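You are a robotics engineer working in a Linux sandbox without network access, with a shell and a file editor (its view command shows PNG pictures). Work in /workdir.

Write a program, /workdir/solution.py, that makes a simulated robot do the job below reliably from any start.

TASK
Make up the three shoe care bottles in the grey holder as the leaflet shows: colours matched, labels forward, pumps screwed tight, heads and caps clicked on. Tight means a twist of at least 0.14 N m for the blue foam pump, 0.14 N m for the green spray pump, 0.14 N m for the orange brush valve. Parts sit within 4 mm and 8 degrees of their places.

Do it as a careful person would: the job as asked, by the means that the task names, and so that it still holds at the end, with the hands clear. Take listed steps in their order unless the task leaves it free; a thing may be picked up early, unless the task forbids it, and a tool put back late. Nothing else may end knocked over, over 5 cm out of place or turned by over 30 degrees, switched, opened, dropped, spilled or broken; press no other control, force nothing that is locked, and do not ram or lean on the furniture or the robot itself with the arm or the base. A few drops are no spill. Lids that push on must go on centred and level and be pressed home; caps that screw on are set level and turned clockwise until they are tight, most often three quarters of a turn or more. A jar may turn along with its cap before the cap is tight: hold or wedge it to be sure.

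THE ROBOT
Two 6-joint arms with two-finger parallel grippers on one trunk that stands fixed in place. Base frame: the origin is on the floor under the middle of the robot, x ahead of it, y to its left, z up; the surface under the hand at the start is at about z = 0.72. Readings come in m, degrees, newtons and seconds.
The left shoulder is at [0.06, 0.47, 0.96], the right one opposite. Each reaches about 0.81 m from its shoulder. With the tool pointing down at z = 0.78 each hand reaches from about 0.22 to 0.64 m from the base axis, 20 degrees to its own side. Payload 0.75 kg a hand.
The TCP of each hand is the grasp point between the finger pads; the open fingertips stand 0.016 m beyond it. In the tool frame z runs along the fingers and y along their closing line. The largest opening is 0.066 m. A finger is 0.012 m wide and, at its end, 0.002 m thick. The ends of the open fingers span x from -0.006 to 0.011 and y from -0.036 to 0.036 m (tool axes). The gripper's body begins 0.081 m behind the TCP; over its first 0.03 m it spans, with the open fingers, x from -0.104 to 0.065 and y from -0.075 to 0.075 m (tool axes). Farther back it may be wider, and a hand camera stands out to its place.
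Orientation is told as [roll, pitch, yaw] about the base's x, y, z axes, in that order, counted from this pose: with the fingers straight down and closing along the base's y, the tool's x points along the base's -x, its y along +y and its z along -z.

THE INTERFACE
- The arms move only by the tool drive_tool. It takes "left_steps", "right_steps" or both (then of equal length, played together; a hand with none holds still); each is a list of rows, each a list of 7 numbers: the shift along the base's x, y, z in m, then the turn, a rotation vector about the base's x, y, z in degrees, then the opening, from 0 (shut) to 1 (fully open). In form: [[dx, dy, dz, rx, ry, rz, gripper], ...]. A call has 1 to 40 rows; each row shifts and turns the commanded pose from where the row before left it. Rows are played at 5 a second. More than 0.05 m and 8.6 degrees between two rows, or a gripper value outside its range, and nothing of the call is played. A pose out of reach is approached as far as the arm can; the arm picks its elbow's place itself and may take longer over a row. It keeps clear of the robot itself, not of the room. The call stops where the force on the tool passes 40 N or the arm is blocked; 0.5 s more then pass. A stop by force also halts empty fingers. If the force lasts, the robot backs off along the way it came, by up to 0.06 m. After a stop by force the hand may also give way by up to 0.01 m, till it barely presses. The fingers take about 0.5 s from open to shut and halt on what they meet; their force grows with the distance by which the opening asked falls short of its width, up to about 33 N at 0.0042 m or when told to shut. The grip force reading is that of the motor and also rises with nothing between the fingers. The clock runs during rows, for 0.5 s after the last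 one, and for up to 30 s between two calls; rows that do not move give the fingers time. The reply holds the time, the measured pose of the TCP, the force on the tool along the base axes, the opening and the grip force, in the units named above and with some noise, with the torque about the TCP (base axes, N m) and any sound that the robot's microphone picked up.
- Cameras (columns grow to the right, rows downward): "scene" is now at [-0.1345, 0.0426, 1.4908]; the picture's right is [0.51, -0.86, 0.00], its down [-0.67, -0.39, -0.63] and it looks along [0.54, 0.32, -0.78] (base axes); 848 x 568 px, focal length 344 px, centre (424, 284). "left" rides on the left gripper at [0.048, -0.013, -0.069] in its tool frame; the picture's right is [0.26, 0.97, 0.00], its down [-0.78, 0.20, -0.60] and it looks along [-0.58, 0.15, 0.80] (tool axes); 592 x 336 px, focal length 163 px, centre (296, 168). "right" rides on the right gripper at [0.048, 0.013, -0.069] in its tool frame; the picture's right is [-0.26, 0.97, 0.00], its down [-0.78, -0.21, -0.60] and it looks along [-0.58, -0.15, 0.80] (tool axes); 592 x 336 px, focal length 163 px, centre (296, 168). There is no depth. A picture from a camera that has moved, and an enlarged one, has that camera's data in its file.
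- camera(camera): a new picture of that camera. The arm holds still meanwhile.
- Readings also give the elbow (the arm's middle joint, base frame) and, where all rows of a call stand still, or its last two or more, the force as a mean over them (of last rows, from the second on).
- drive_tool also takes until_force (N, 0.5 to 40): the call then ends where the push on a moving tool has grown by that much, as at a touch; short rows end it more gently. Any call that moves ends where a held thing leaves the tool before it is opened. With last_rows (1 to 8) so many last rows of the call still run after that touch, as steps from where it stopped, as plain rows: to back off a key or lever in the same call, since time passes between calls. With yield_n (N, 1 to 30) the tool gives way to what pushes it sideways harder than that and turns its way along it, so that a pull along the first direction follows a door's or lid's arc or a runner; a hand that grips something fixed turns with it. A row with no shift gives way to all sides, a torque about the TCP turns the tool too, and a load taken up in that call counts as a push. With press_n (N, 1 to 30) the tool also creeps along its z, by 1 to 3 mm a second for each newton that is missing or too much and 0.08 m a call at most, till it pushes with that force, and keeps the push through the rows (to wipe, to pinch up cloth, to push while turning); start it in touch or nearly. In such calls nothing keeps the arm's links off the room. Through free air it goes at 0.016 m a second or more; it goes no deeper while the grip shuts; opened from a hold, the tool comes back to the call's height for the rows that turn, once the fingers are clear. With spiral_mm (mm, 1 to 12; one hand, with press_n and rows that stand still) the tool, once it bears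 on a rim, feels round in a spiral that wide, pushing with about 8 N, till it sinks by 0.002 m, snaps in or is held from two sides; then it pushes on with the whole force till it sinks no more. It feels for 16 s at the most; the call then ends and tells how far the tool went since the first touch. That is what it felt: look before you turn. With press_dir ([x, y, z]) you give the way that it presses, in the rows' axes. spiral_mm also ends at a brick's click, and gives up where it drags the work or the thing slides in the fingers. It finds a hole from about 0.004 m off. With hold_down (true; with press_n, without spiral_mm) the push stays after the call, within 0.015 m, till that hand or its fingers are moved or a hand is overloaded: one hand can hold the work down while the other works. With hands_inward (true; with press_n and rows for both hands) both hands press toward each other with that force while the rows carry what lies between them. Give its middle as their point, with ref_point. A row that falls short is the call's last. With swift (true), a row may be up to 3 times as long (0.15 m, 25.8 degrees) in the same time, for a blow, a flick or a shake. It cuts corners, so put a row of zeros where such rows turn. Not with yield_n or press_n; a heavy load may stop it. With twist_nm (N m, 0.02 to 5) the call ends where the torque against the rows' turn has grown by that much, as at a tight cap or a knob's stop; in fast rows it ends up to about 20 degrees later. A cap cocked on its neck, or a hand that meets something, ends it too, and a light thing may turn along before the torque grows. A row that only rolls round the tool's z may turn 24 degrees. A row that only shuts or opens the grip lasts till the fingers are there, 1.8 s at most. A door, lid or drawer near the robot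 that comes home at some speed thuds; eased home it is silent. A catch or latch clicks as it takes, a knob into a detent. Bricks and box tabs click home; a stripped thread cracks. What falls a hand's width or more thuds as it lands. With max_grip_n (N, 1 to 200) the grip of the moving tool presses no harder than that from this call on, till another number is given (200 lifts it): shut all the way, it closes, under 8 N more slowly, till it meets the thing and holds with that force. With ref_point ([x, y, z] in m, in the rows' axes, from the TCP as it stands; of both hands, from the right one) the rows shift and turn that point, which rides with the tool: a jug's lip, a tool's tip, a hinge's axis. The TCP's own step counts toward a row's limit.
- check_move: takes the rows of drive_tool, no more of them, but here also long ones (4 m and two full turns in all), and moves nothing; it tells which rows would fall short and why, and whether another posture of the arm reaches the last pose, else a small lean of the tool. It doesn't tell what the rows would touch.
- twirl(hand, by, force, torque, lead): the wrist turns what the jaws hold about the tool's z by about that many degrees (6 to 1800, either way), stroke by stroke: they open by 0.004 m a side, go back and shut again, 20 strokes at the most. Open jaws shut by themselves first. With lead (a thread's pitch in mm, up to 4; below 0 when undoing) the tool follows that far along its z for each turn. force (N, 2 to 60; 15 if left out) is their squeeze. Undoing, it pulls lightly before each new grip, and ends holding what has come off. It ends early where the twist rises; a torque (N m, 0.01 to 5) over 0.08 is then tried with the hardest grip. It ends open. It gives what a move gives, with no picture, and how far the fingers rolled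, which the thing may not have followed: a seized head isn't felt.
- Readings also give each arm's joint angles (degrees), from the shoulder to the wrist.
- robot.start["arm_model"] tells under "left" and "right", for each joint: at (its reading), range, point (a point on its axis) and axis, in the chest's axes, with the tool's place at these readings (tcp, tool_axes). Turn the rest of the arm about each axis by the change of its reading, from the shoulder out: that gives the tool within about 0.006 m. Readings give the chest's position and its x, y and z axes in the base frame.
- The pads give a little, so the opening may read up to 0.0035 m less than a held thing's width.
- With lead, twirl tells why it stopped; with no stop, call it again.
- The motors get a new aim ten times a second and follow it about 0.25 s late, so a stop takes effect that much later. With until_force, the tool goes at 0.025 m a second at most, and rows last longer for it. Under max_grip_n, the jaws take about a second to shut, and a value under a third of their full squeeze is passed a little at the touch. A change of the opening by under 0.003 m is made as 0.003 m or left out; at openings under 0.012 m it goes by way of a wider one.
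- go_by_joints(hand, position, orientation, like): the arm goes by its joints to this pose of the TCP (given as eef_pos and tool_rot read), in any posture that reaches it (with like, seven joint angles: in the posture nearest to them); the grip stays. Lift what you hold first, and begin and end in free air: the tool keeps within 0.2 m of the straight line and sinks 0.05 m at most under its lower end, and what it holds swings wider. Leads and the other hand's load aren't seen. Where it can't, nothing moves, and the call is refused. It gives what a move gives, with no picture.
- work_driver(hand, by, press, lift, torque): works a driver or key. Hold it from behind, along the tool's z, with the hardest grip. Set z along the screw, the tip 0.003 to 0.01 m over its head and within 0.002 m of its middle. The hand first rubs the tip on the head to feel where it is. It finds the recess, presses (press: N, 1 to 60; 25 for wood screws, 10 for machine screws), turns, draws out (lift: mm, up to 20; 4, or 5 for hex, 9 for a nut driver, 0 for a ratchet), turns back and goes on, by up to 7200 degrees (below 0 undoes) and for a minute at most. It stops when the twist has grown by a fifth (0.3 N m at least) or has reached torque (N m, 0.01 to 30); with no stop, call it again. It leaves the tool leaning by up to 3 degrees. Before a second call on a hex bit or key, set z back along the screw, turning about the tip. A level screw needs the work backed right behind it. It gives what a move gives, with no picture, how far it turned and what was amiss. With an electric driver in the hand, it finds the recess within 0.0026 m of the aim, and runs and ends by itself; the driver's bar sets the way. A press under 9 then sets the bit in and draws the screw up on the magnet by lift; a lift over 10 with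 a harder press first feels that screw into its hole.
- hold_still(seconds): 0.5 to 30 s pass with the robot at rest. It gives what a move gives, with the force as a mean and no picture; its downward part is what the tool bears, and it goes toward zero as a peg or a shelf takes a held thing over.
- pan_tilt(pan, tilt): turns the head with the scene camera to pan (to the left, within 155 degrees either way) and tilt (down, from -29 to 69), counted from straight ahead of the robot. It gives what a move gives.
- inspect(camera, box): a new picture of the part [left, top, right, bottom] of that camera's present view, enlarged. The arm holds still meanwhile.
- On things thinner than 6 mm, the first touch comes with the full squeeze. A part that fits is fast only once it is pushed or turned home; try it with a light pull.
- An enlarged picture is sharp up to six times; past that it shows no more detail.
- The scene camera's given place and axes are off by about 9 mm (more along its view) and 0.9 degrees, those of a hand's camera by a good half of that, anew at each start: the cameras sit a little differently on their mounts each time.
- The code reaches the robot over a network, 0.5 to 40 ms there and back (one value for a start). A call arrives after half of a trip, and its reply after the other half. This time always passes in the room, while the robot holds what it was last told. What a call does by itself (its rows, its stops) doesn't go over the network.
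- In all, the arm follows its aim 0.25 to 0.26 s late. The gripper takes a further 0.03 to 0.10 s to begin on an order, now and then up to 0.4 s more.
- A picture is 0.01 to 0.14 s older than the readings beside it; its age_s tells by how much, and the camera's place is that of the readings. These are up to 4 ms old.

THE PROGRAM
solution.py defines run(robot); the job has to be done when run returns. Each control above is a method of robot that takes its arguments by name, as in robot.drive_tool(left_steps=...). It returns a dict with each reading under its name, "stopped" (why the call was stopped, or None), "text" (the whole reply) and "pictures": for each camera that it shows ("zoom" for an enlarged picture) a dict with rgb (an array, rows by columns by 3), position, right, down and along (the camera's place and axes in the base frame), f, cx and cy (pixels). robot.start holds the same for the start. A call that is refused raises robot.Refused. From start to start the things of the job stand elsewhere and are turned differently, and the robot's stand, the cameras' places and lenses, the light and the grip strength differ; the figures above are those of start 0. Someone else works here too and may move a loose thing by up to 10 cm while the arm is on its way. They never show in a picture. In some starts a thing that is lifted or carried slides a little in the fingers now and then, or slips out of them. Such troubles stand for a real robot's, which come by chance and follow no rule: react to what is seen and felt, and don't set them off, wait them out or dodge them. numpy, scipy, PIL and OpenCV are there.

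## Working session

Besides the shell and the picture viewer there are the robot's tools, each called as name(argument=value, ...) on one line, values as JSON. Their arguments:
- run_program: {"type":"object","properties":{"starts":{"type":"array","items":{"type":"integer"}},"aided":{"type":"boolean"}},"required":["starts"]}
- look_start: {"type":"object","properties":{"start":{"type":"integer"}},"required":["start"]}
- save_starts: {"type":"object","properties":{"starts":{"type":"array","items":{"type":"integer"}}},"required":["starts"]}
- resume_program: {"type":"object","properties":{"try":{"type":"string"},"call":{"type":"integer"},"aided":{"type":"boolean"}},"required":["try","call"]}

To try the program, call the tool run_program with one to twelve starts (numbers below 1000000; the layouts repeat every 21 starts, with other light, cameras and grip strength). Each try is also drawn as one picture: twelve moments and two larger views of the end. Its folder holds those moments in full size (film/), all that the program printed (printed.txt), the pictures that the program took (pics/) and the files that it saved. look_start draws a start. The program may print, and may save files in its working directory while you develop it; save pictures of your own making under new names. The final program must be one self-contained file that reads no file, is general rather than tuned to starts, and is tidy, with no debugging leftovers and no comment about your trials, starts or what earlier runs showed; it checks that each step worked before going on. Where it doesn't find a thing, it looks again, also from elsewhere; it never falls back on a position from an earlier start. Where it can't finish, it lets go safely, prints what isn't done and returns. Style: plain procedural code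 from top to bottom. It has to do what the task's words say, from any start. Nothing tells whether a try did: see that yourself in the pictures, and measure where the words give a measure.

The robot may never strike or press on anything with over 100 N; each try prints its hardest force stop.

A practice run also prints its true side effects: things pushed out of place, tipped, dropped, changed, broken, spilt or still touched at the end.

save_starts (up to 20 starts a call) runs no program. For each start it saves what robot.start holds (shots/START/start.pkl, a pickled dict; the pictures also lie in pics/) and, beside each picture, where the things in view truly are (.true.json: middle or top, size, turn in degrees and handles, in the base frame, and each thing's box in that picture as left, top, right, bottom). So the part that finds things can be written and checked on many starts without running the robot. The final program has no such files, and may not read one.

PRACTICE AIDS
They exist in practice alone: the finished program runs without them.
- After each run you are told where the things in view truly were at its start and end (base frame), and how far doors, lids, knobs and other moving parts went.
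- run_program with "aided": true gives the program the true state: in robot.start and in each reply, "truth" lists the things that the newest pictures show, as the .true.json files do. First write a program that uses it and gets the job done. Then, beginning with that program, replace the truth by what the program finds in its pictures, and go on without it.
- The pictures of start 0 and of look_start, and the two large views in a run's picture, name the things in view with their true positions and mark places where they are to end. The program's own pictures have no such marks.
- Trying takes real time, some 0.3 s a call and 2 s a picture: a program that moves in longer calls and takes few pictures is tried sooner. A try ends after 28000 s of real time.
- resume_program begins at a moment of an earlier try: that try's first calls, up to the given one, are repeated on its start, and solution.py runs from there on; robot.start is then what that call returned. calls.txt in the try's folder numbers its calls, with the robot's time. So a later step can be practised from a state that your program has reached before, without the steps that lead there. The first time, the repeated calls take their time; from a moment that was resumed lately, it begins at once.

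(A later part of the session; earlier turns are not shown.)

resume_program(try="019_start19", call=350, aided=true)

```text
start 19: the program ran to its end; ended at 913 s after 294 calls; force stops 0; side effects: none; picture: runs/020_start19/film.png
truly, at the start (base frame, m): blue bottle middle [0.336, 0.157, 0.771], turned -179.0 degrees; green bottle middle [0.343, 0.079, 0.771], turned -82.0 degrees; orange bottle middle [0.319, -0.081, 0.771], turned -23.0 degrees; blue foam pump middle [0.376, -0.363, 0.737], turned 125.0 degrees; blue foam head middle [0.38, -0.056, 0.729], turned 166.0 degrees; pale blue cap middle [0.502, -0.321, 0.74], turned -134.0 degrees; green spray pump middle [0.4, -0.125, 0.737], turned 104.0 degrees; green spray button middle [0.524, 0.152, 0.729], turned 91.0 degrees; pale green cap middle [0.437, -0.331, 0.74], turned 78.0 degrees; orange brush valve middle [0.476, -0.185, 0.737], turned 88.0 degrees; orange brush head middle [0.47, 0.202, 0.731], turned -49.0 degrees; pale orange cap middle [0.365, -0.002, 0.74], turned 174.0 degrees; dryer door middle [0.53, -0.517, 0.844], turned to 0.0 degrees (shut 0.0, open 110.0); dryer dial middle [0.526, -0.6, 0.988], turned to 0.0 degrees (shut 0.0, open 180.0); dryer start key middle [0.532, -0.688, 0.996], slid to -0.0 (shut 0.0, open 0.004); care set leaflet middle [0.724, -0.524, 1.163], turned -111.0 degrees
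truly, at the end (base frame, m): blue bottle middle [0.468, 0.055, 0.777], turned -92.0 degrees; green bottle middle [0.468, -0.02, 0.777], turned -92.0 degrees; orange bottle middle [0.469, -0.094, 0.777], turned -90.0 degrees; blue foam pump middle [0.468, 0.055, 0.803], turned -159.0 degrees; blue foam head middle [0.38, -0.056, 0.729], turned 166.0 degrees; pale blue cap middle [0.502, -0.321, 0.74], turned -134.0 degrees; green spray pump middle [0.468, -0.02, 0.804], turned -56.0 degrees; green spray button middle [0.524, 0.152, 0.729], turned 91.0 degrees; pale green cap middle [0.437, -0.331, 0.74], turned 78.0 degrees; orange brush valve middle [0.476, -0.185, 0.737], turned 88.0 degrees; orange brush head middle [0.47, 0.202, 0.731], turned -49.0 degrees; pale orange cap middle [0.365, -0.002, 0.74], turned 174.0 degrees; neutral polish lid middle [0.57, -0.2, 0.74], turned -80.0 degrees; neutral polish tin middle [0.57, -0.2, 0.731], turned -80.0 degrees; grey cloth middle [0.657, 0.009, 0.722], its own corners [[0.522, 0.132, 0.722], [0.531, -0.117, 0.724], [0.783, -0.111, 0.722], [0.774, 0.139, 0.722]], 100% lying open; black polish lid middle [0.66, -0.23, 0.74], turned -110.0 degrees
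truly, parts that move: dryer door turns from 0 (shut) to 110 (open) degrees: 0 at the start, 0 to 0 on the way, 0 at the end; dryer dial turns from 0 (shut) to 180 (open) degrees: 0 at the start, 0 to 0 on the way, 0 at the end; dryer start key slides from 0 (shut) to 4 (open) mm: -0 at the start, -0 to -0 on the way, -0 at the end; top drawer slides from 0 (shut) to 575 (open) mm: 0 at the start, 0 to 0 on the way, 0 at the end
```

```bash
cd /workdir && grep  "^S \|^GRIP\|^seat\|^TRUTH\|^CHECK" runs/020*/log.txt | sed 's/ pos / /; s/ lag / /' | cut -c1-135 | awk 'NR%2==0 || /GRIP|seat|TRUTH|CHECK/ || (NR>27&&NR<42) || NR>70'; grep -i "crack\|click\|heard\|sound" runs/020*/log.txt | cut -c1-250
```

```text
GRIP 0 0.0338 28.2
S 0 12 yaw -175.0 z 0.809 tilt 0 [-0 0.5 -0.3 0 0.3 0.2] [0.6 -0.8 1.4] F [1.3 -2.5 2] Tz 0.08 t5 -0.06 
S 0 36 yaw 161.0 z 0.808 tilt 0 [-0 0.1 0.4 0.2 -0.2 0.1] [0.7 -1.1 1.1] F [1.5 -2.8 1.9] Tz 0.08 t5 -0.04 
S 0 60 yaw 137.0 z 0.808 tilt 0 [-0.1 0.1 0.4 0.3 -0.1 -0.1] [0.9 -1.3 0.9] F [1.9 -3.7 2.4] Tz 0.04 t5 -0.02 
S 0 84 yaw 113.0 z 0.808 tilt 0 [-0 0.2 0.1 0.3 0 -0.1] [0.3 -1.1 0.8] F [-4.3 3.5 3.5] Tz 0.08 t5 -0.07 
S 0 108 yaw 89.0 z 0.808 tilt 0 [-0 -0.2 0.8 0.3 -0.6 0.3] [0.7 -1.7 0.7] F [-4.4 2.2 4.5] Tz 0.01 t5 -0.04 
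S 0 132 yaw 65.0 z 0.808 tilt 0 [-0 0.1 0.2 0.3 -0.1 0.1] [0.1 -1.2 0.4] F [-2.2 2.9 2.5] Tz 0.07 t5 -0.07 
GRIP 1 0.0338 27.8
S 1 24 yaw 29.0 z 0.807 tilt 0 [0.1 -0.1 0.3 -0.2 -0.3 0.4] [-0.1 -0.9 -1.4] F [1.6 -3.2 1.2] Tz 0.07 t5 -0.02 
S 1 48 yaw 5.0 z 0.807 tilt 1 [-0 -0.2 0.6 0.2 -0.5 0] [0.4 -0.6 -1.4] F [1.1 -2.5 0.5] Tz 0.05 t5 -0.02 
S 1 72 yaw -19.0 z 0.807 tilt 1 [-0.1 -0.1 0.3 0.4 -0.1 -0.1] [0.5 -0.6 -1.4] F [1.8 -2.2 0.6] Tz 0.03 t5 -0.02 
S 1 96 yaw -43.0 z 0.807 tilt 1 [-0.1 -0.1 0.3 0.3 -0.2 0.2] [0.5 -0.3 -1.6] F [-3.7 2.7 0.4] Tz 0.07 t5 -0.07 
S 1 120 yaw -67.0 z 0.807 tilt 1 [-0.1 -0.4 0.8 0.2 -0.6 -0] [0.5 -0.7 -1.9] F [-3.5 2 0.9] Tz 0.05 t5 -0.06 
S 1 144 yaw -91.0 z 0.807 tilt 1 [0 -0.4 0.8 0 -0.5 0.3] [0.4 -0.8 -2.1] F [-3.7 1 0.2] Tz 0.11 t5 -0.12 
GRIP 2 0.0338 27.3
S 2 12 yaw -102.0 z 0.806 tilt 0 [-0 -0 0.5 0.1 -0.4 0.2] [0.4 -0.4 0.2] F [1.6 -3.3 0.5] Tz 0.08 t5 -0.03 
S 2 24 yaw -114.0 z 0.806 tilt 0 [0.1 0.2 -0 -0.2 -0 0.3] [0.2 -0.4 0.1] F [2.4 -3.6 1.6] Tz 0.04 t5 0.00 
S 2 36 yaw -126.0 z 0.806 tilt 0 [-0.1 0.2 0 0.1 0 -0] [0.5 -0.4 0.1] F [1.4 -2.2 0.4] Tz 0.05 t5 -0.01 
S 2 48 yaw -138.0 z 0.806 tilt 0 [0 0.3 -0.3 -0.1 0.3 0.5] [0.1 -0.3 -0] F [2.9 -3.1 0.9] Tz 0.04 t5 -0.01 
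S 2 60 yaw -150.0 z 0.806 tilt 0 [0 0.2 0.1 0 -0.1 0.1] [-0 -0.7 -0.1] F [1.7 -2.8 1.4] Tz 0.05 t5 -0.01 
S 2 72 yaw -162.0 z 0.806 tilt 0 [-0.1 0.2 0.1 0.3 -0.1 0] [0.2 -0.5 -0.1] F [2.4 -2.5 0.3] Tz 0.03 t5 -0.00 
S 2 84 yaw -174.0 z 0.806 tilt 0 [0 0.1 0.1 0.1 -0.2 -0] [-0.3 -0.7 -0.2] F [-2.4 1.5 0.1] Tz 0.02 t5 0.01 
S 2 96 yaw 174.0 z 0.805 tilt 0 [0 0.1 0.1 0.2 -0.1 -0.1] [-0.2 -0.9 -0.3] F [-2.7 2.5 0.6] Tz 0.05 t5 -0.02 
S 2 108 yaw 162.0 z 0.805 tilt 0 [-0 0.1 0.2 0.3 -0.2 -0] [-0.2 -0.7 -0.3] F [-2.5 1 0.3] Tz 0.08 t5 -0.07 
S 2 120 yaw 150.0 z 0.805 tilt 0 [-0.1 0 0.2 0.4 -0.2 -0.3] [-0.2 -0.8 -0.5] F [-3.4 1.7 1.7] Tz 0.03 t5 -0.03 
S 2 132 yaw 138.0 z 0.805 tilt 0 [0.1 -0.1 0.4 0 -0.3 0.3] [-0 -1 -0.6] F [-2.7 0.2 0.6] Tz 0.05 t5 -0.04 
S 2 144 yaw 126.0 z 0.805 tilt 0 [0.1 0.2 -0.1 0.1 0.1 0.2] [-0.3 -0.8 -0.7] F [-3.1 1.2 0] Tz 0.06 t5 0.01 
GRIP 3 0.0338 28.1
S 3 12 yaw 114.0 z 0.805 tilt 0 [-0.1 0.4 -0.3 0.2 0.2 -0.2] [0.2 -0.1 0.3] F [3.4 -4.6 0.7] Tz 0.07 t5 -0.05 
S 3 24 yaw 102.0 z 0.805 tilt 0 [-0.1 0.4 -0.3 0.2 0.2 -0] [-0 0 0.2] F [1.9 -3.6 0.5] Tz 0.06 t5 -0.01 
S 3 48 yaw 78.0 z 0.805 tilt 0 [-0.1 0.1 0.1 0.3 -0.1 -0.1] [0.4 -0.3 -0.2] F [1.1 -3.5 1.1] Tz 0.03 t5 0.02 
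S 3 72 yaw 54.0 z 0.805 tilt 0 [-0 0.2 -0 0.3 -0 -0.1] [-0 -0.4 -0.3] F [3.7 -3.2 -0.2] Tz 0.06 t5 -0.04 
S 3 96 yaw 30.0 z 0.804 tilt 1 [-0 -0.1 0.5 0.3 -0.3 -0] [0.5 -1.3 -0.5] F [-3.1 2.1 0.6] Tz 0.06 t5 -0.06 
S 3 120 yaw 6.0 z 0.804 tilt 0 [0 -0.1 0.3 0.3 -0.1 -0] [0 -1.6 -0.6] F [-3.1 2.5 2.7] Tz 0.06 t5 -0.08 
S 3 144 yaw -18.0 z 0.804 tilt 0 [0.1 -0.3 0.7 0.2 -0.5 0.1] [-0.3 -1.6 -0.9] F [-3.6 2.8 2] Tz 0.02 t5 0.01 
GRIP 4 0.0338 28.3
S 4 12 yaw -30.0 z 0.804 tilt 1 [-0.1 0.1 0.2 0.1 -0.3 0.1] [0.5 0.6 -0.2] F [3.7 -3.9 0.5] Tz 0.03 t5 -0.00 
S 4 36 yaw -54.0 z 0.804 tilt 0 [-0 0 0.3 -0.1 -0.3 0.1] [0.6 0.2 -0.5] F [3.5 -3 0.3] Tz 0.1 t5 -0.07 
S 4 60 yaw -78.0 z 0.803 tilt 1 [-0 0.1 -0 -0.1 0 -0] [0.5 0 -0.7] F [3.1 -3 -0.7] Tz 0.05 t5 -0.02 
S 4 84 yaw -101.0 z 0.803 tilt 1 [-0.1 -0.1 0.4 0.2 -0.3 0.4] [1 -0.4 -0.6] F [-2.5 2.8 0] Tz 0.05 t5 -0.05 
S 4 108 yaw -126.0 z 0.803 tilt 1 [-0.1 -0 0.3 0.2 -0.3 0.1] [0.4 -0.3 -0.6] F [-3 1.9 0.7] Tz 0.06 t5 -0.02 
S 4 132 yaw -149.0 z 0.803 tilt 1 [0 -0.1 0.5 0 -0.3 0.7] [0.4 -0.7 -1] F [-4.9 1.7 0.8] Tz 0.22 t5 -0.17 
TRUTH screwed bP[-1 -0.9 2.4] true[0 75 83] yaw-159.0 tilt0 mine tilt0.2
seat [-1.88 -1.39 2.8]
GRIP 0 0.034 8.0
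S 0 24 yaw 156.0 z 0.808 tilt 0 [0.1 0.6 -0.5 0 0.2 -0.1] [0.2 -0.8 1.5] F [2.2 1.6 1] Tz 0.04 t5 -0.01 
S 0 36 yaw 145.0 z 0.808 tilt 0 [0.2 0.3 -0 -0.3 -0.2 0.5] [0.6 -0.4 1.5] F [3.6 2.9 0.2] Tz 0.04 t5 -0.05 
S 0 48 yaw 132.0 z 0.808 tilt 0 [0.1 0.5 -0.5 -0.3 0.3 0.2] [0.4 -0.3 1.5] F [2.3 2.2 2.3] Tz 0.06 t5 -0.04 
S 0 60 yaw 120.0 z 0.808 tilt 1 [0 0.2 0.2 0 -0.3 -0.1] [0.8 0.3 1.3] F [1.6 2.8 0.4] Tz 0.06 t5 -0.04 
S 0 72 yaw 109.0 z 0.808 tilt 0 [-0 0.2 0.3 0.1 -0.4 0.2] [0.4 0.3 1.1] F [-2.5 -3.9 0.4] Tz 0.05 t5 -0.05 
S 0 84 yaw 97.0 z 0.808 tilt 0 [0 0.2 0.2 -0 -0.3 0.4] [0.5 0.2 1.1] F [-3.7 -3.4 1.5] Tz 0.08 t5 -0.06 
S 0 96 yaw 84.0 z 0.808 tilt 0 [-0 -0 0.6 0.1 -0.7 -0] [0.7 0.2 0.9] F [-3.2 -3.9 2.2] Tz 0.08 t5 -0.06 
S 0 108 yaw 73.0 z 0.808 tilt 1 [0.1 -0.1 0.7 -0.1 -0.5 0.5] [1.1 0.4 0.8] F [-3.5 -5.4 2.1] Tz 0.05 t5 -0.06 
S 0 120 yaw 60.0 z 0.808 tilt 0 [-0 0.2 -0 0.2 -0.2 -0.4] [0.2 -0.2 0.4] F [-4.2 -4.7 0.6] Tz 0.0 t5 0.01 
GRIP 1 0.0344 8.2
S 1 12 yaw 49.0 z 0.808 tilt 0 [0.1 -0 0.2 -0.4 -0 0.6] [0.4 1.1 -0.5] F [3.8 3.8 1.3] Tz 0.07 t5 -0.07 
S 1 24 yaw 36.0 z 0.807 tilt 0 [-0 0.4 -0.6 -0.2 0.8 0] [0.2 0.7 -0.5] F [4.2 2.3 0] Tz 0.0 t5 -0.00 
S 1 36 yaw 25.0 z 0.807 tilt 0 [0.1 -0 0.2 -0.3 0 0.3] [0.9 1 -0.7] F [3.5 3.1 1] Tz 0.06 t5 -0.07 
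S 1 48 yaw 12.0 z 0.807 tilt 0 [-0 0.2 -0.2 0.1 0.5 -0.4] [0.8 0.9 -0.8] F [2.7 4.2 1.3] Tz 0.06 t5 -0.03 
S 1 60 yaw 1.0 z 0.807 tilt 1 [-0.1 0.3 -0.4 0.3 0.6 -0.1] [0.6 0.2 -0.7] F [3.1 2.2 0.3] Tz 0.05 t5 -0.03 
S 1 72 yaw -11.0 z 0.807 tilt 0 [-0.1 -0.2 0.4 0.5 -0 -0.2] [1.8 1 -1] F [-1.4 -2.2 1.7] Tz 0.06 t5 -0.05 
S 1 84 yaw -23.0 z 0.807 tilt 0 [0.1 -0.2 0.5 0 -0.2 0.2] [1.8 0.2 -1.3] F [-1.8 -2.3 -0.8] Tz 0.06 t5 -0.04 
S 1 96 yaw -35.0 z 0.807 tilt 0 [-0 -0.2 0.5 0.5 -0.3 -0.3] [1.9 0.1 -1.3] F [-2 -4.6 0.4] Tz 0.05 t5 -0.02 
S 1 108 yaw -46.0 z 0.807 tilt 0 [0 -0.2 0.5 0.4 -0.2 -0] [2 -0.2 -1.5] F [-3.6 -4.3 0.5] Tz 0.07 t5 -0.06 
S 1 120 yaw -59.0 z 0.807 tilt 0 [0 -0.2 0.4 0.4 -0.2 -0.3] [1.6 -0.5 -1.5] F [-3.2 -6.2 0.5] Tz 0.08 t5 -0.05 
GRIP 2 0.0344 8.3
S 2 12 yaw -70.0 z 0.807 tilt 0 [0.1 0.2 0.1 0.1 -0.4 0.2] [0.3 -0.8 0.7] F [2.4 3.1 0.4] Tz 0.07 t5 -0.01 
S 2 24 yaw -82.0 z 0.806 tilt 0 [0.1 0.3 -0 -0 -0.1 0.3] [0.7 -0.5 0.6] F [3.2 2.7 1] Tz 0.07 t5 -0.00 
S 2 36 yaw -94.0 z 0.806 tilt 0 [0 0.3 -0 0.2 -0.1 0.1] [0.5 -0.4 0.6] F [3.4 2.5 0.7] Tz 0.03 t5 -0.02 
S 2 48 yaw -106.0 z 0.806 tilt 0 [0 0.2 0.2 0.2 -0.4 0.2] [0.4 -0.3 0.4] F [3.2 2.1 0.1] Tz 0.1 t5 -0.07 
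S 2 60 yaw -117.0 z 0.806 tilt 0 [0.1 0.4 -0.3 -0.1 0.1 0.5] [0.1 -0.7 0.2] F [2.1 2.6 0] Tz 0.04 t5 -0.03 
S 2 72 yaw -130.0 z 0.806 tilt 0 [0.1 0.1 0.2 -0.2 -0.6 0.6] [0.1 -0.8 0.1] F [-2.7 -3.4 0.5] Tz 0.07 t5 -0.06 
S 2 84 yaw -142.0 z 0.806 tilt 0 [0 0.1 0.2 -0 -0.4 0.2] [0.4 -0.2 0.1] F [-2.3 -4 2.1] Tz 0.04 t5 -0.03 
S 2 96 yaw -154.0 z 0.806 tilt 0 [-0.1 0.1 0.1 0.2 -0.3 -0.1] [0.1 -0.2 -0] F [-3.5 -4.8 1.8] Tz 0.05 t5 -0.03 
S 2 108 yaw -166.0 z 0.806 tilt 0 [0.1 -0 0.4 -0.3 -0.6 0.5] [0.1 -0.2 -0.1] F [-2.5 -4 0.8] Tz 0.07 t5 -0.05 
S 2 120 yaw -178.0 z 0.806 tilt 0 [0.1 0.2 -0.1 -0.3 -0.1 0.3] [-0.1 -0.5 -0.4] F [-1.9 -3.6 0.4] Tz 0.06 t5 -0.05 
GRIP 3 0.034 7.8
S 3 12 yaw 171.0 z 0.806 tilt 0 [0 -0.1 -0 -0.1 -0 0.4] [-0.3 -0.1 -2.8] F [4.1 3.3 -0.9] Tz 0.06 t5 -0.06 
S 3 24 yaw 159.0 z 0.806 tilt 1 [-0.1 0.1 -0.3 0.2 0.3 0.1] [-0.4 0 -2.7] F [4.3 2.9 -0.2] Tz 0.09 t5 -0.07 
S 3 36 yaw 147.0 z 0.806 tilt 1 [-0.1 0.1 -0.4 0.4 0.4 0.1] [-0.6 -0.2 -2.8] F [4.3 3.8 -0.2] Tz 0.06 t5 -0.03 
S 3 48 yaw 135.0 z 0.805 tilt 1 [-0.1 -0.3 0.4 0.2 -0.5 0] [-0.2 0.2 -2.9] F [4.7 3.9 0.4] Tz 0.08 t5 -0.06 
S 3 60 yaw 123.0 z 0.806 tilt 1 [-0.1 -0 0 0.3 -0.6 0] [-1.3 -1.2 -2.7] F [1.4 0.6 0.3] Tz 0.05 t5 -0.04 
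S 3 72 yaw 111.0 z 0.805 tilt 1 [-0.1 -0 -0 0.2 -0.3 0] [-1.5 -0.5 -3] F [-3.2 -3 -0.2] Tz 0.06 t5 -0.04 
S 3 84 yaw 99.0 z 0.805 tilt 1 [-0.1 -0.3 0.4 0.1 -0.4 0.5] [-0.4 0.2 -3.1] F [-2.7 -3.3 -0.5] Tz 0.04 t5 -0.02 
S 3 96 yaw 87.0 z 0.805 tilt 1 [-0.2 -0.4 0.6 0.4 -0.6 -0.2] [-0.7 0.6 -3.1] F [-2.3 -2.2 0.4] Tz 0.05 t5 -0.04 
S 3 108 yaw 75.0 z 0.805 tilt 1 [-0.2 -0.5 0.7 0.1 -0.8 0.1] [-1.1 0.4 -3.3] F [-1.9 -3.9 -0.3] Tz 0.1 t5 -0.05 
S 3 120 yaw 63.0 z 0.805 tilt 1 [-0.1 -0.4 0.6 0.1 -0.5 0.1] [-0.9 0.4 -3.4] F [-1.8 -4.5 1.2] Tz 0.08 t5 -0.05 
GRIP 4 0.0342 8.8
S 4 12 yaw 52.0 z 0.805 tilt 1 [0 0.1 -0.2 -0.1 0.1 0.4] [-0.6 -0.4 -2.5] F [3.9 4.2 -1.2] Tz 0.08 t5 -0.06 
S 4 24 yaw 40.0 z 0.805 tilt 1 [-0 0.1 -0.3 0.1 0.1 0] [-0.6 -0.5 -2.5] F [2.5 1.5 0.5] Tz 0.05 t5 -0.05 
S 4 36 yaw 28.0 z 0.805 tilt 1 [-0.1 0.2 -0.5 0.3 0.2 0] [-0.8 -1 -2.5] F [2.1 2.2 -0.3] Tz 0.05 t5 -0.04 
S 4 48 yaw 16.0 z 0.805 tilt 1 [-0.2 -0.1 0.1 0.5 0 -0.3] [-0.3 0.3 -2.9] F [3.6 2.3 0] Tz 0.07 t5 -0.07 
S 4 60 yaw 4.0 z 0.804 tilt 1 [-0.1 0 -0.2 0.2 0.3 -0] [-0.4 0.1 -2.9] F [3.6 3.6 -1] Tz 0.09 t5 -0.09 
S 4 72 yaw -8.0 z 0.804 tilt 1 [-0.1 -0 -0.1 0.3 0.1 -0.1] [-0.6 -0.1 -3] F [-2.7 -2.5 -0.1] Tz 0.03 t5 -0.00 
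S 4 84 yaw -20.0 z 0.804 tilt 1 [-0.1 -0.3 0.5 0.2 -0.5 0.1] [-0.2 0.1 -3] F [-3.2 -2.6 0.4] Tz 0.08 t5 -0.06 
S 4 96 yaw -32.0 z 0.804 tilt 1 [0 -0.4 0.6 -0.1 -0.5 0.4] [0.2 0.1 -3.1] F [-2.5 -3.1 0.3] Tz 0.08 t5 -0.03 
S 4 108 yaw -44.0 z 0.804 tilt 1 [-0.1 -0.4 0.6 0.3 -0.5 -0.2] [0.1 0.1 -3.2] F [-2.2 -3.3 0.4] Tz 0.06 t5 -0.02 
S 4 120 yaw -56.0 z 0.804 tilt 1 [-0.1 -0.7 1.1 0.1 -0.8 0.1] [0.1 0.3 -3.5] F [-2.9 -3.4 0.2] Tz 0.12 t5 -0.08 
TRUTH screwed gP[0.3 -1.4 1.4] true[0 0 84] yaw-56.0 tilt0 mine tilt1.0
seat [0.26 -1.71 2.58]
CHECKPOINT 644 screwed
```

```bash
cd /workdir; ls; wc -l src/*.py
```

```text
__pycache__
build.py
cal1.py
cal2.py
cal3.py
cal4.pkl
cal5.py
cal6.py
cal7.py
cal8.py
debug.py
dev.py
dimfit.py
e_.py
ed.py
exp1.py
exp2.py
exp3.py
exp4.py
exp5.py
exp6.py
exp7.py
exp8.py
exp9.py
exph.py
fr1.py
fr2.py
fr3.py
fr4.py
layouts.pkl
mock.py
mont.py
ortho.py
pics
runs
shots
solution.py
src
start0
summ.py
sv1.py
t1.py
t10.py
t11.py
t12.py
t13.py
t14.py
t15.py
t2.py
t3.py
t4.py
t5.py
t6.py
t7.py
t8.py
t9.py
v
xlib.py
  100 src/a_base.py
  112 src/b_shapes.py
  286 src/c_vision.py
  237 src/d_arms.py
  310 src/e_look.py
  242 src/f_plan.py
  170 src/g_move.py
  154 src/h_handle.py
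 1611 total
```

```bash
cd /workdir; cat src/a_base.py src/b_shapes.py
```

```text
"""Makes up the three shoe care bottles in the grey holder, in the leaflet's order."""
import itertools

import cv2
import numpy as np
from scipy.spatial import ConvexHull
from scipy.spatial.transform import Rotation

MM = 0.001
DEG = np.pi / 180
UP = np.array([0.0, 0.0, 1.0])
TABLE_Z = 0.72
COLOURS = ("blue", "green", "orange")


class Record:
    """A plain set of named fields."""

    def __init__(self, **fields):
        vars(self).update(fields)


# ---------------------------------------------------------------- poses

def unit(v):
    return v / np.maximum(np.linalg.norm(v, axis=-1, keepdims=True), 1e-12)


def turn(vector):
    """Rotation matrix of a rotation vector."""
    return cv2.Rodrigues(np.asarray(vector, float))[0]


def turn_vector(matrix):
    return Rotation.from_matrix(matrix).as_rotvec()


def about(axis, angles):
    """Rotation matrices about the x (0), y (1) or z (2) axis."""
    angles = np.asarray(angles, float)
    i, j = (axis + 1) % 3, (axis + 2) % 3
    matrix = np.zeros(angles.shape + (3, 3))
    matrix[..., axis, axis] = 1
    matrix[..., i, i] = matrix[..., j, j] = np.cos(angles)
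    matrix[..., j, i] = np.sin(angles)
    matrix[..., i, j] = -np.sin(angles)
    return matrix


def frame(position=(0, 0, 0), axes=np.eye(3)):
    """A pose, or a stack of poses, as 4 x 4 matrices."""
    position, axes = np.asarray(position, float), np.asarray(axes, float)
    pose = np.zeros(np.broadcast_shapes(position.shape[:-1], axes.shape[:-2]) + (4, 4))
    pose[..., :3, :3], pose[..., :3, 3], pose[..., 3, 3] = axes, position, 1
    return pose


def inverse(pose):
    axes = np.swapaxes(pose[..., :3, :3], -1, -2)
    return frame(-(axes @ pose[..., :3, 3:])[..., 0], axes)


def carry(pose, points):
    """Points given in a pose's own axes, in the axes in which the pose is given."""
    points = np.asarray(points, float)
    if points.ndim == 1:
        return pose[..., :3, :3] @ points + pose[..., :3, 3]
    return points @ np.swapaxes(pose[..., :3, :3], -1, -2) + pose[..., None, :3, 3]


def motion(twist, pivot):
    """The motion that turns about the pivot by twist[3:] and shifts it by twist[:3]."""
    axes = turn(twist[3:])
    return frame(pivot + twist[:3] - axes @ pivot, axes)


def twist_between(start, end):
    return np.r_[end[:3, 3] - start[:3, 3], turn_vector(end[:3, :3] @ start[:3, :3].T)]


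def shifted(pose, shift):
    return frame(pose[..., :3, 3] + shift, pose[..., :3, :3])


def angle_between(a, b):
    return np.arccos(np.clip(np.sum(unit(a) * unit(b), axis=-1), -1, 1))


def swing(a, b):
    """The least rotation that takes direction a to direction b."""
    return turn(unit(np.cross(a, b) + [1e-9, 0, 0]) * angle_between(a, b))


def heading(direction):
    return np.arctan2(direction[..., 1], direction[..., 0])


def wrap(angle):
    return (angle + np.pi) % (2 * np.pi) - np.pi


# ---------------------------------------------------------------- shapes
# A shape is a few convex solids and flat marks. Its tone tells how each shows in a picture.
# Sizes are in mm; z runs up a part's axis, and labels face -x.

D = dict(  #DBG
    bw=20.9, bround=4.7, bb=1.5, bt=1.4, nb=1.0, bh=87.0, btop=101.7, nr=11.7, nin=9.5, lw=17.0, l0=12.0, l1=76.0,  #DBG
    cr=17.6, ch=18.1, sr=14.0, sh=26.0, stem=39.8, stemr=3.0, bodyr=6.4, body=14.3, cone=20.2, tube=64.0,  #DBG
    hr=10.5, hh=18.0, brush=12.5, capr=17.2, caph=40.0, capb=1.5, hb=1.2,  #DBG
    HL=114.8, HW=35.8, HB=36.0, HH=39.0, pitch=75.0, pk=21.65, pz=37.5, LW=31.3, L0=10.0, L1=30.8,  #DBG
    RL=100.0, RW=22.0, RH=74.8, hole=7.3, hpitch=68.0, holez=74.0,  #DBG
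    fx0=-1.75, fx1=8.2, fz=16.5, ft=1.5, fs0=0.36, fs1=0.19, fst=0.46, fin=0.0, fsi=0.1,  #DBG
)  #DBG


def ring(z, radius, count=40):
    angles = np.arange(count) * 2 * np.pi / count
    return np.c_[radius * np.cos(angles), radius * np.sin(angles), np.full(count, z)]


def solid(points, tone=None, coarse=None):
    points = np.asarray(points, float) * MM
    hull = ConvexHull(points if coarse is None else np.asarray(coarse, float) * MM)
    middle = (points.max(0) + points.min(0)) / 2
    return Record(points=points, tone=tone, planes=np.unique(hull.equations.round(6), axis=0),
                  middle=middle, radius=np.linalg.norm(points - middle, axis=1).max())


def drum(z0, z1, radius, tone=None, bevel=0.4, radius0=None):
    """A cylinder or cone round the z axis, with its upper rim bevelled."""
    radius0 = radius0 or radius
    rings = [ring(z0, radius0), ring(z1 - bevel, radius), ring(z1, radius - bevel)]
    return solid(np.vstack(rings), tone, np.vstack([ring(z0, radius0, 16), ring(z1, radius, 16)]))


def block(low, high, tone=None):
    corners = np.array(list(itertools.product(*zip(low, high))), float)
    edges = [corners + (corners[::-1] - corners) * (np.arange(3) == axis) * part
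             for axis in range(3) for part in (0, 0.2, 0.4)]
    return solid(np.vstack(edges), tone, corners)


def rounded_square(z, half, rounding, count=24):
    points = ring(z, rounding, count) @ about(2, np.pi / count)
    return points + np.sign(points) * (half - rounding, half - rounding, 0)


def mark(points, normal, tone):
    return Record(points=np.asarray(points, float) * MM, normal=np.array(normal, float), tone=tone)


def panel(x, y0, y1, z0, z1, tone):
    return mark([(x, y0, z0), (x, y1, z0), (x, y1, z1), (x, y0, z1)], (-1, 0, 0), tone)


def shape_of(kind, colour=None):
    marks = []
    if kind == "bottle":
        rings = [rounded_square(z, half, D['bround']) for z, half in ((0, D['bw']-D['bb']), (D['bb'], D['bw']), (D['bh']-D['bt'], D['bw']), (D['bh'], D['bw']-D['bt']))]
        coarse = [rounded_square(z, 21, 4, 8) for z in (0, D['bh'])]
        solids = [solid(np.vstack(rings), colour, np.vstack(coarse)), drum(D['bh'], D['btop'], D['nr'], colour, D['nb'])]
        marks = [mark(ring(D['btop'], D['nin']), UP, "dark")]
    elif kind == "pump":
        valve = [ring(2, D['bodyr']), ring(-D['body'], D['bodyr']), ring(-D['cone'], 3.0)]
        solids = [drum(0, D['ch'], D['cr'], colour, 0.8), drum(D['ch'] - 2, D['sh'], D['sr'], colour, 0.8),
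                  drum(D['sh'] - 2, D['stem'], D['stemr'], "white"), solid(np.vstack(valve), "white", np.vstack(valve)[::4]),
                  drum(-D['tube'], 2 - D['cone'], 2.2, "white")]
    elif kind == "head" and colour == "orange":
        solids = [drum(0, D['brush'], D['hr'], colour, D['hb']), drum(D['brush'], 22, 9)]
    elif kind == "head":
        solids = [drum(0, D['hh'], D['hr'], colour, D['hb'])]
    elif kind == "cap":
        solids = [drum(0, D['caph'], D['capr'], colour, D['capb'])]
    elif kind == "holder":
        solids = [block((-D['HW'], -D['HL'], 0), (D['HB'], D['HL'], D['HH']), "dark"), block((-12, -135, 0), (12, 135, 7))]
        for name, y in zip(COLOURS, (D['pitch'], 0, -D['pitch'])):
            marks.append(panel(-D['HW'], y - D['LW'], y + D['LW'], D['L0'], D['L1'], name))
            marks.append(mark([(a * D['pk'], y + b * D['pk'], D['pz']) for a, b in ((1, 1), (1, -1), (-1, -1), (-1, 1))], UP, "dark"))
    else:
        solids = [block((-D['RL'], -D['RW'], 0), (D['RL'], D['RW'], D['RH'])), block((-D['RL'], -30, 0), (D['RL'], 30, 3))]
        marks = [mark(ring(D['holez'], D['hole']) + (x, 0, 0), UP, "dark") for x in (-D['hpitch'], 0, D['hpitch'])]
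        marks.append(mark([(a * D['RL'], b * D['RW'], D['RH']) for a, b in ((1, 1), (1, -1), (-1, -1), (-1, 1))], UP, "light"))
    return solids, marks


def thing(kind, colour=None, pose=None, solids=None):
    solids, marks = shape_of(kind, colour) if solids is None else (solids, [])
    return Record(kind=kind, colour=colour, name=f"{colour} {kind}" if colour else kind,
                  solids=solids, marks=marks, pose=pose, seat=None)


def finger_shape(width, margin=0.0):
    """Both fingers in the tool's axes: the tapered ends, which can be fitted, and the rest."""
    solids = []
    for side in (-1, 1):
        def section(z, low, high, thick):
            return [(x, side * (width / MM / 2 + y), z)
                    for x in (low - margin, high + margin) for y in (D['fin'] + (16 - z) * D['fsi'] - margin, thick + margin)]
        end = section(D['fz'] + margin, D['fx0'], D['fx1'], D['ft'])
        waist = section(D['fz'] - 36, D['fx0'] - 36 * D['fs0'], D['fx1'] + 36 * D['fs1'], D['ft'] + 36 * D['fst'])
        knuckle = section(-44, -25, 31, 21) + section(-61, -27, 33, 21)
        solids += [solid(end + waist, None if margin else "dark"), solid(waist + knuckle)]
    return solids


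def hand_shape(width, margin=0.0):
    """The fingers, their rail, the cameras, the motor and the wrist, in the tool's axes."""
    boxes = [((-27, -77, -106), (27, 77, -74)), ((-20, -width / MM / 2 - 30, -74), (24, width / MM / 2 + 30, -61)),
             ((27, -26, -104), (66, 26, -72)), ((-111, -22, -153), (-58, 22, -110)),
             ((-60, -30, -145), (20, 30, -100)), ((-37, -37, -235), (37, 37, -145))]
    return finger_shape(width, margin) + [block(np.subtract(low, margin), np.add(high, margin)) for low, high in boxes]
```

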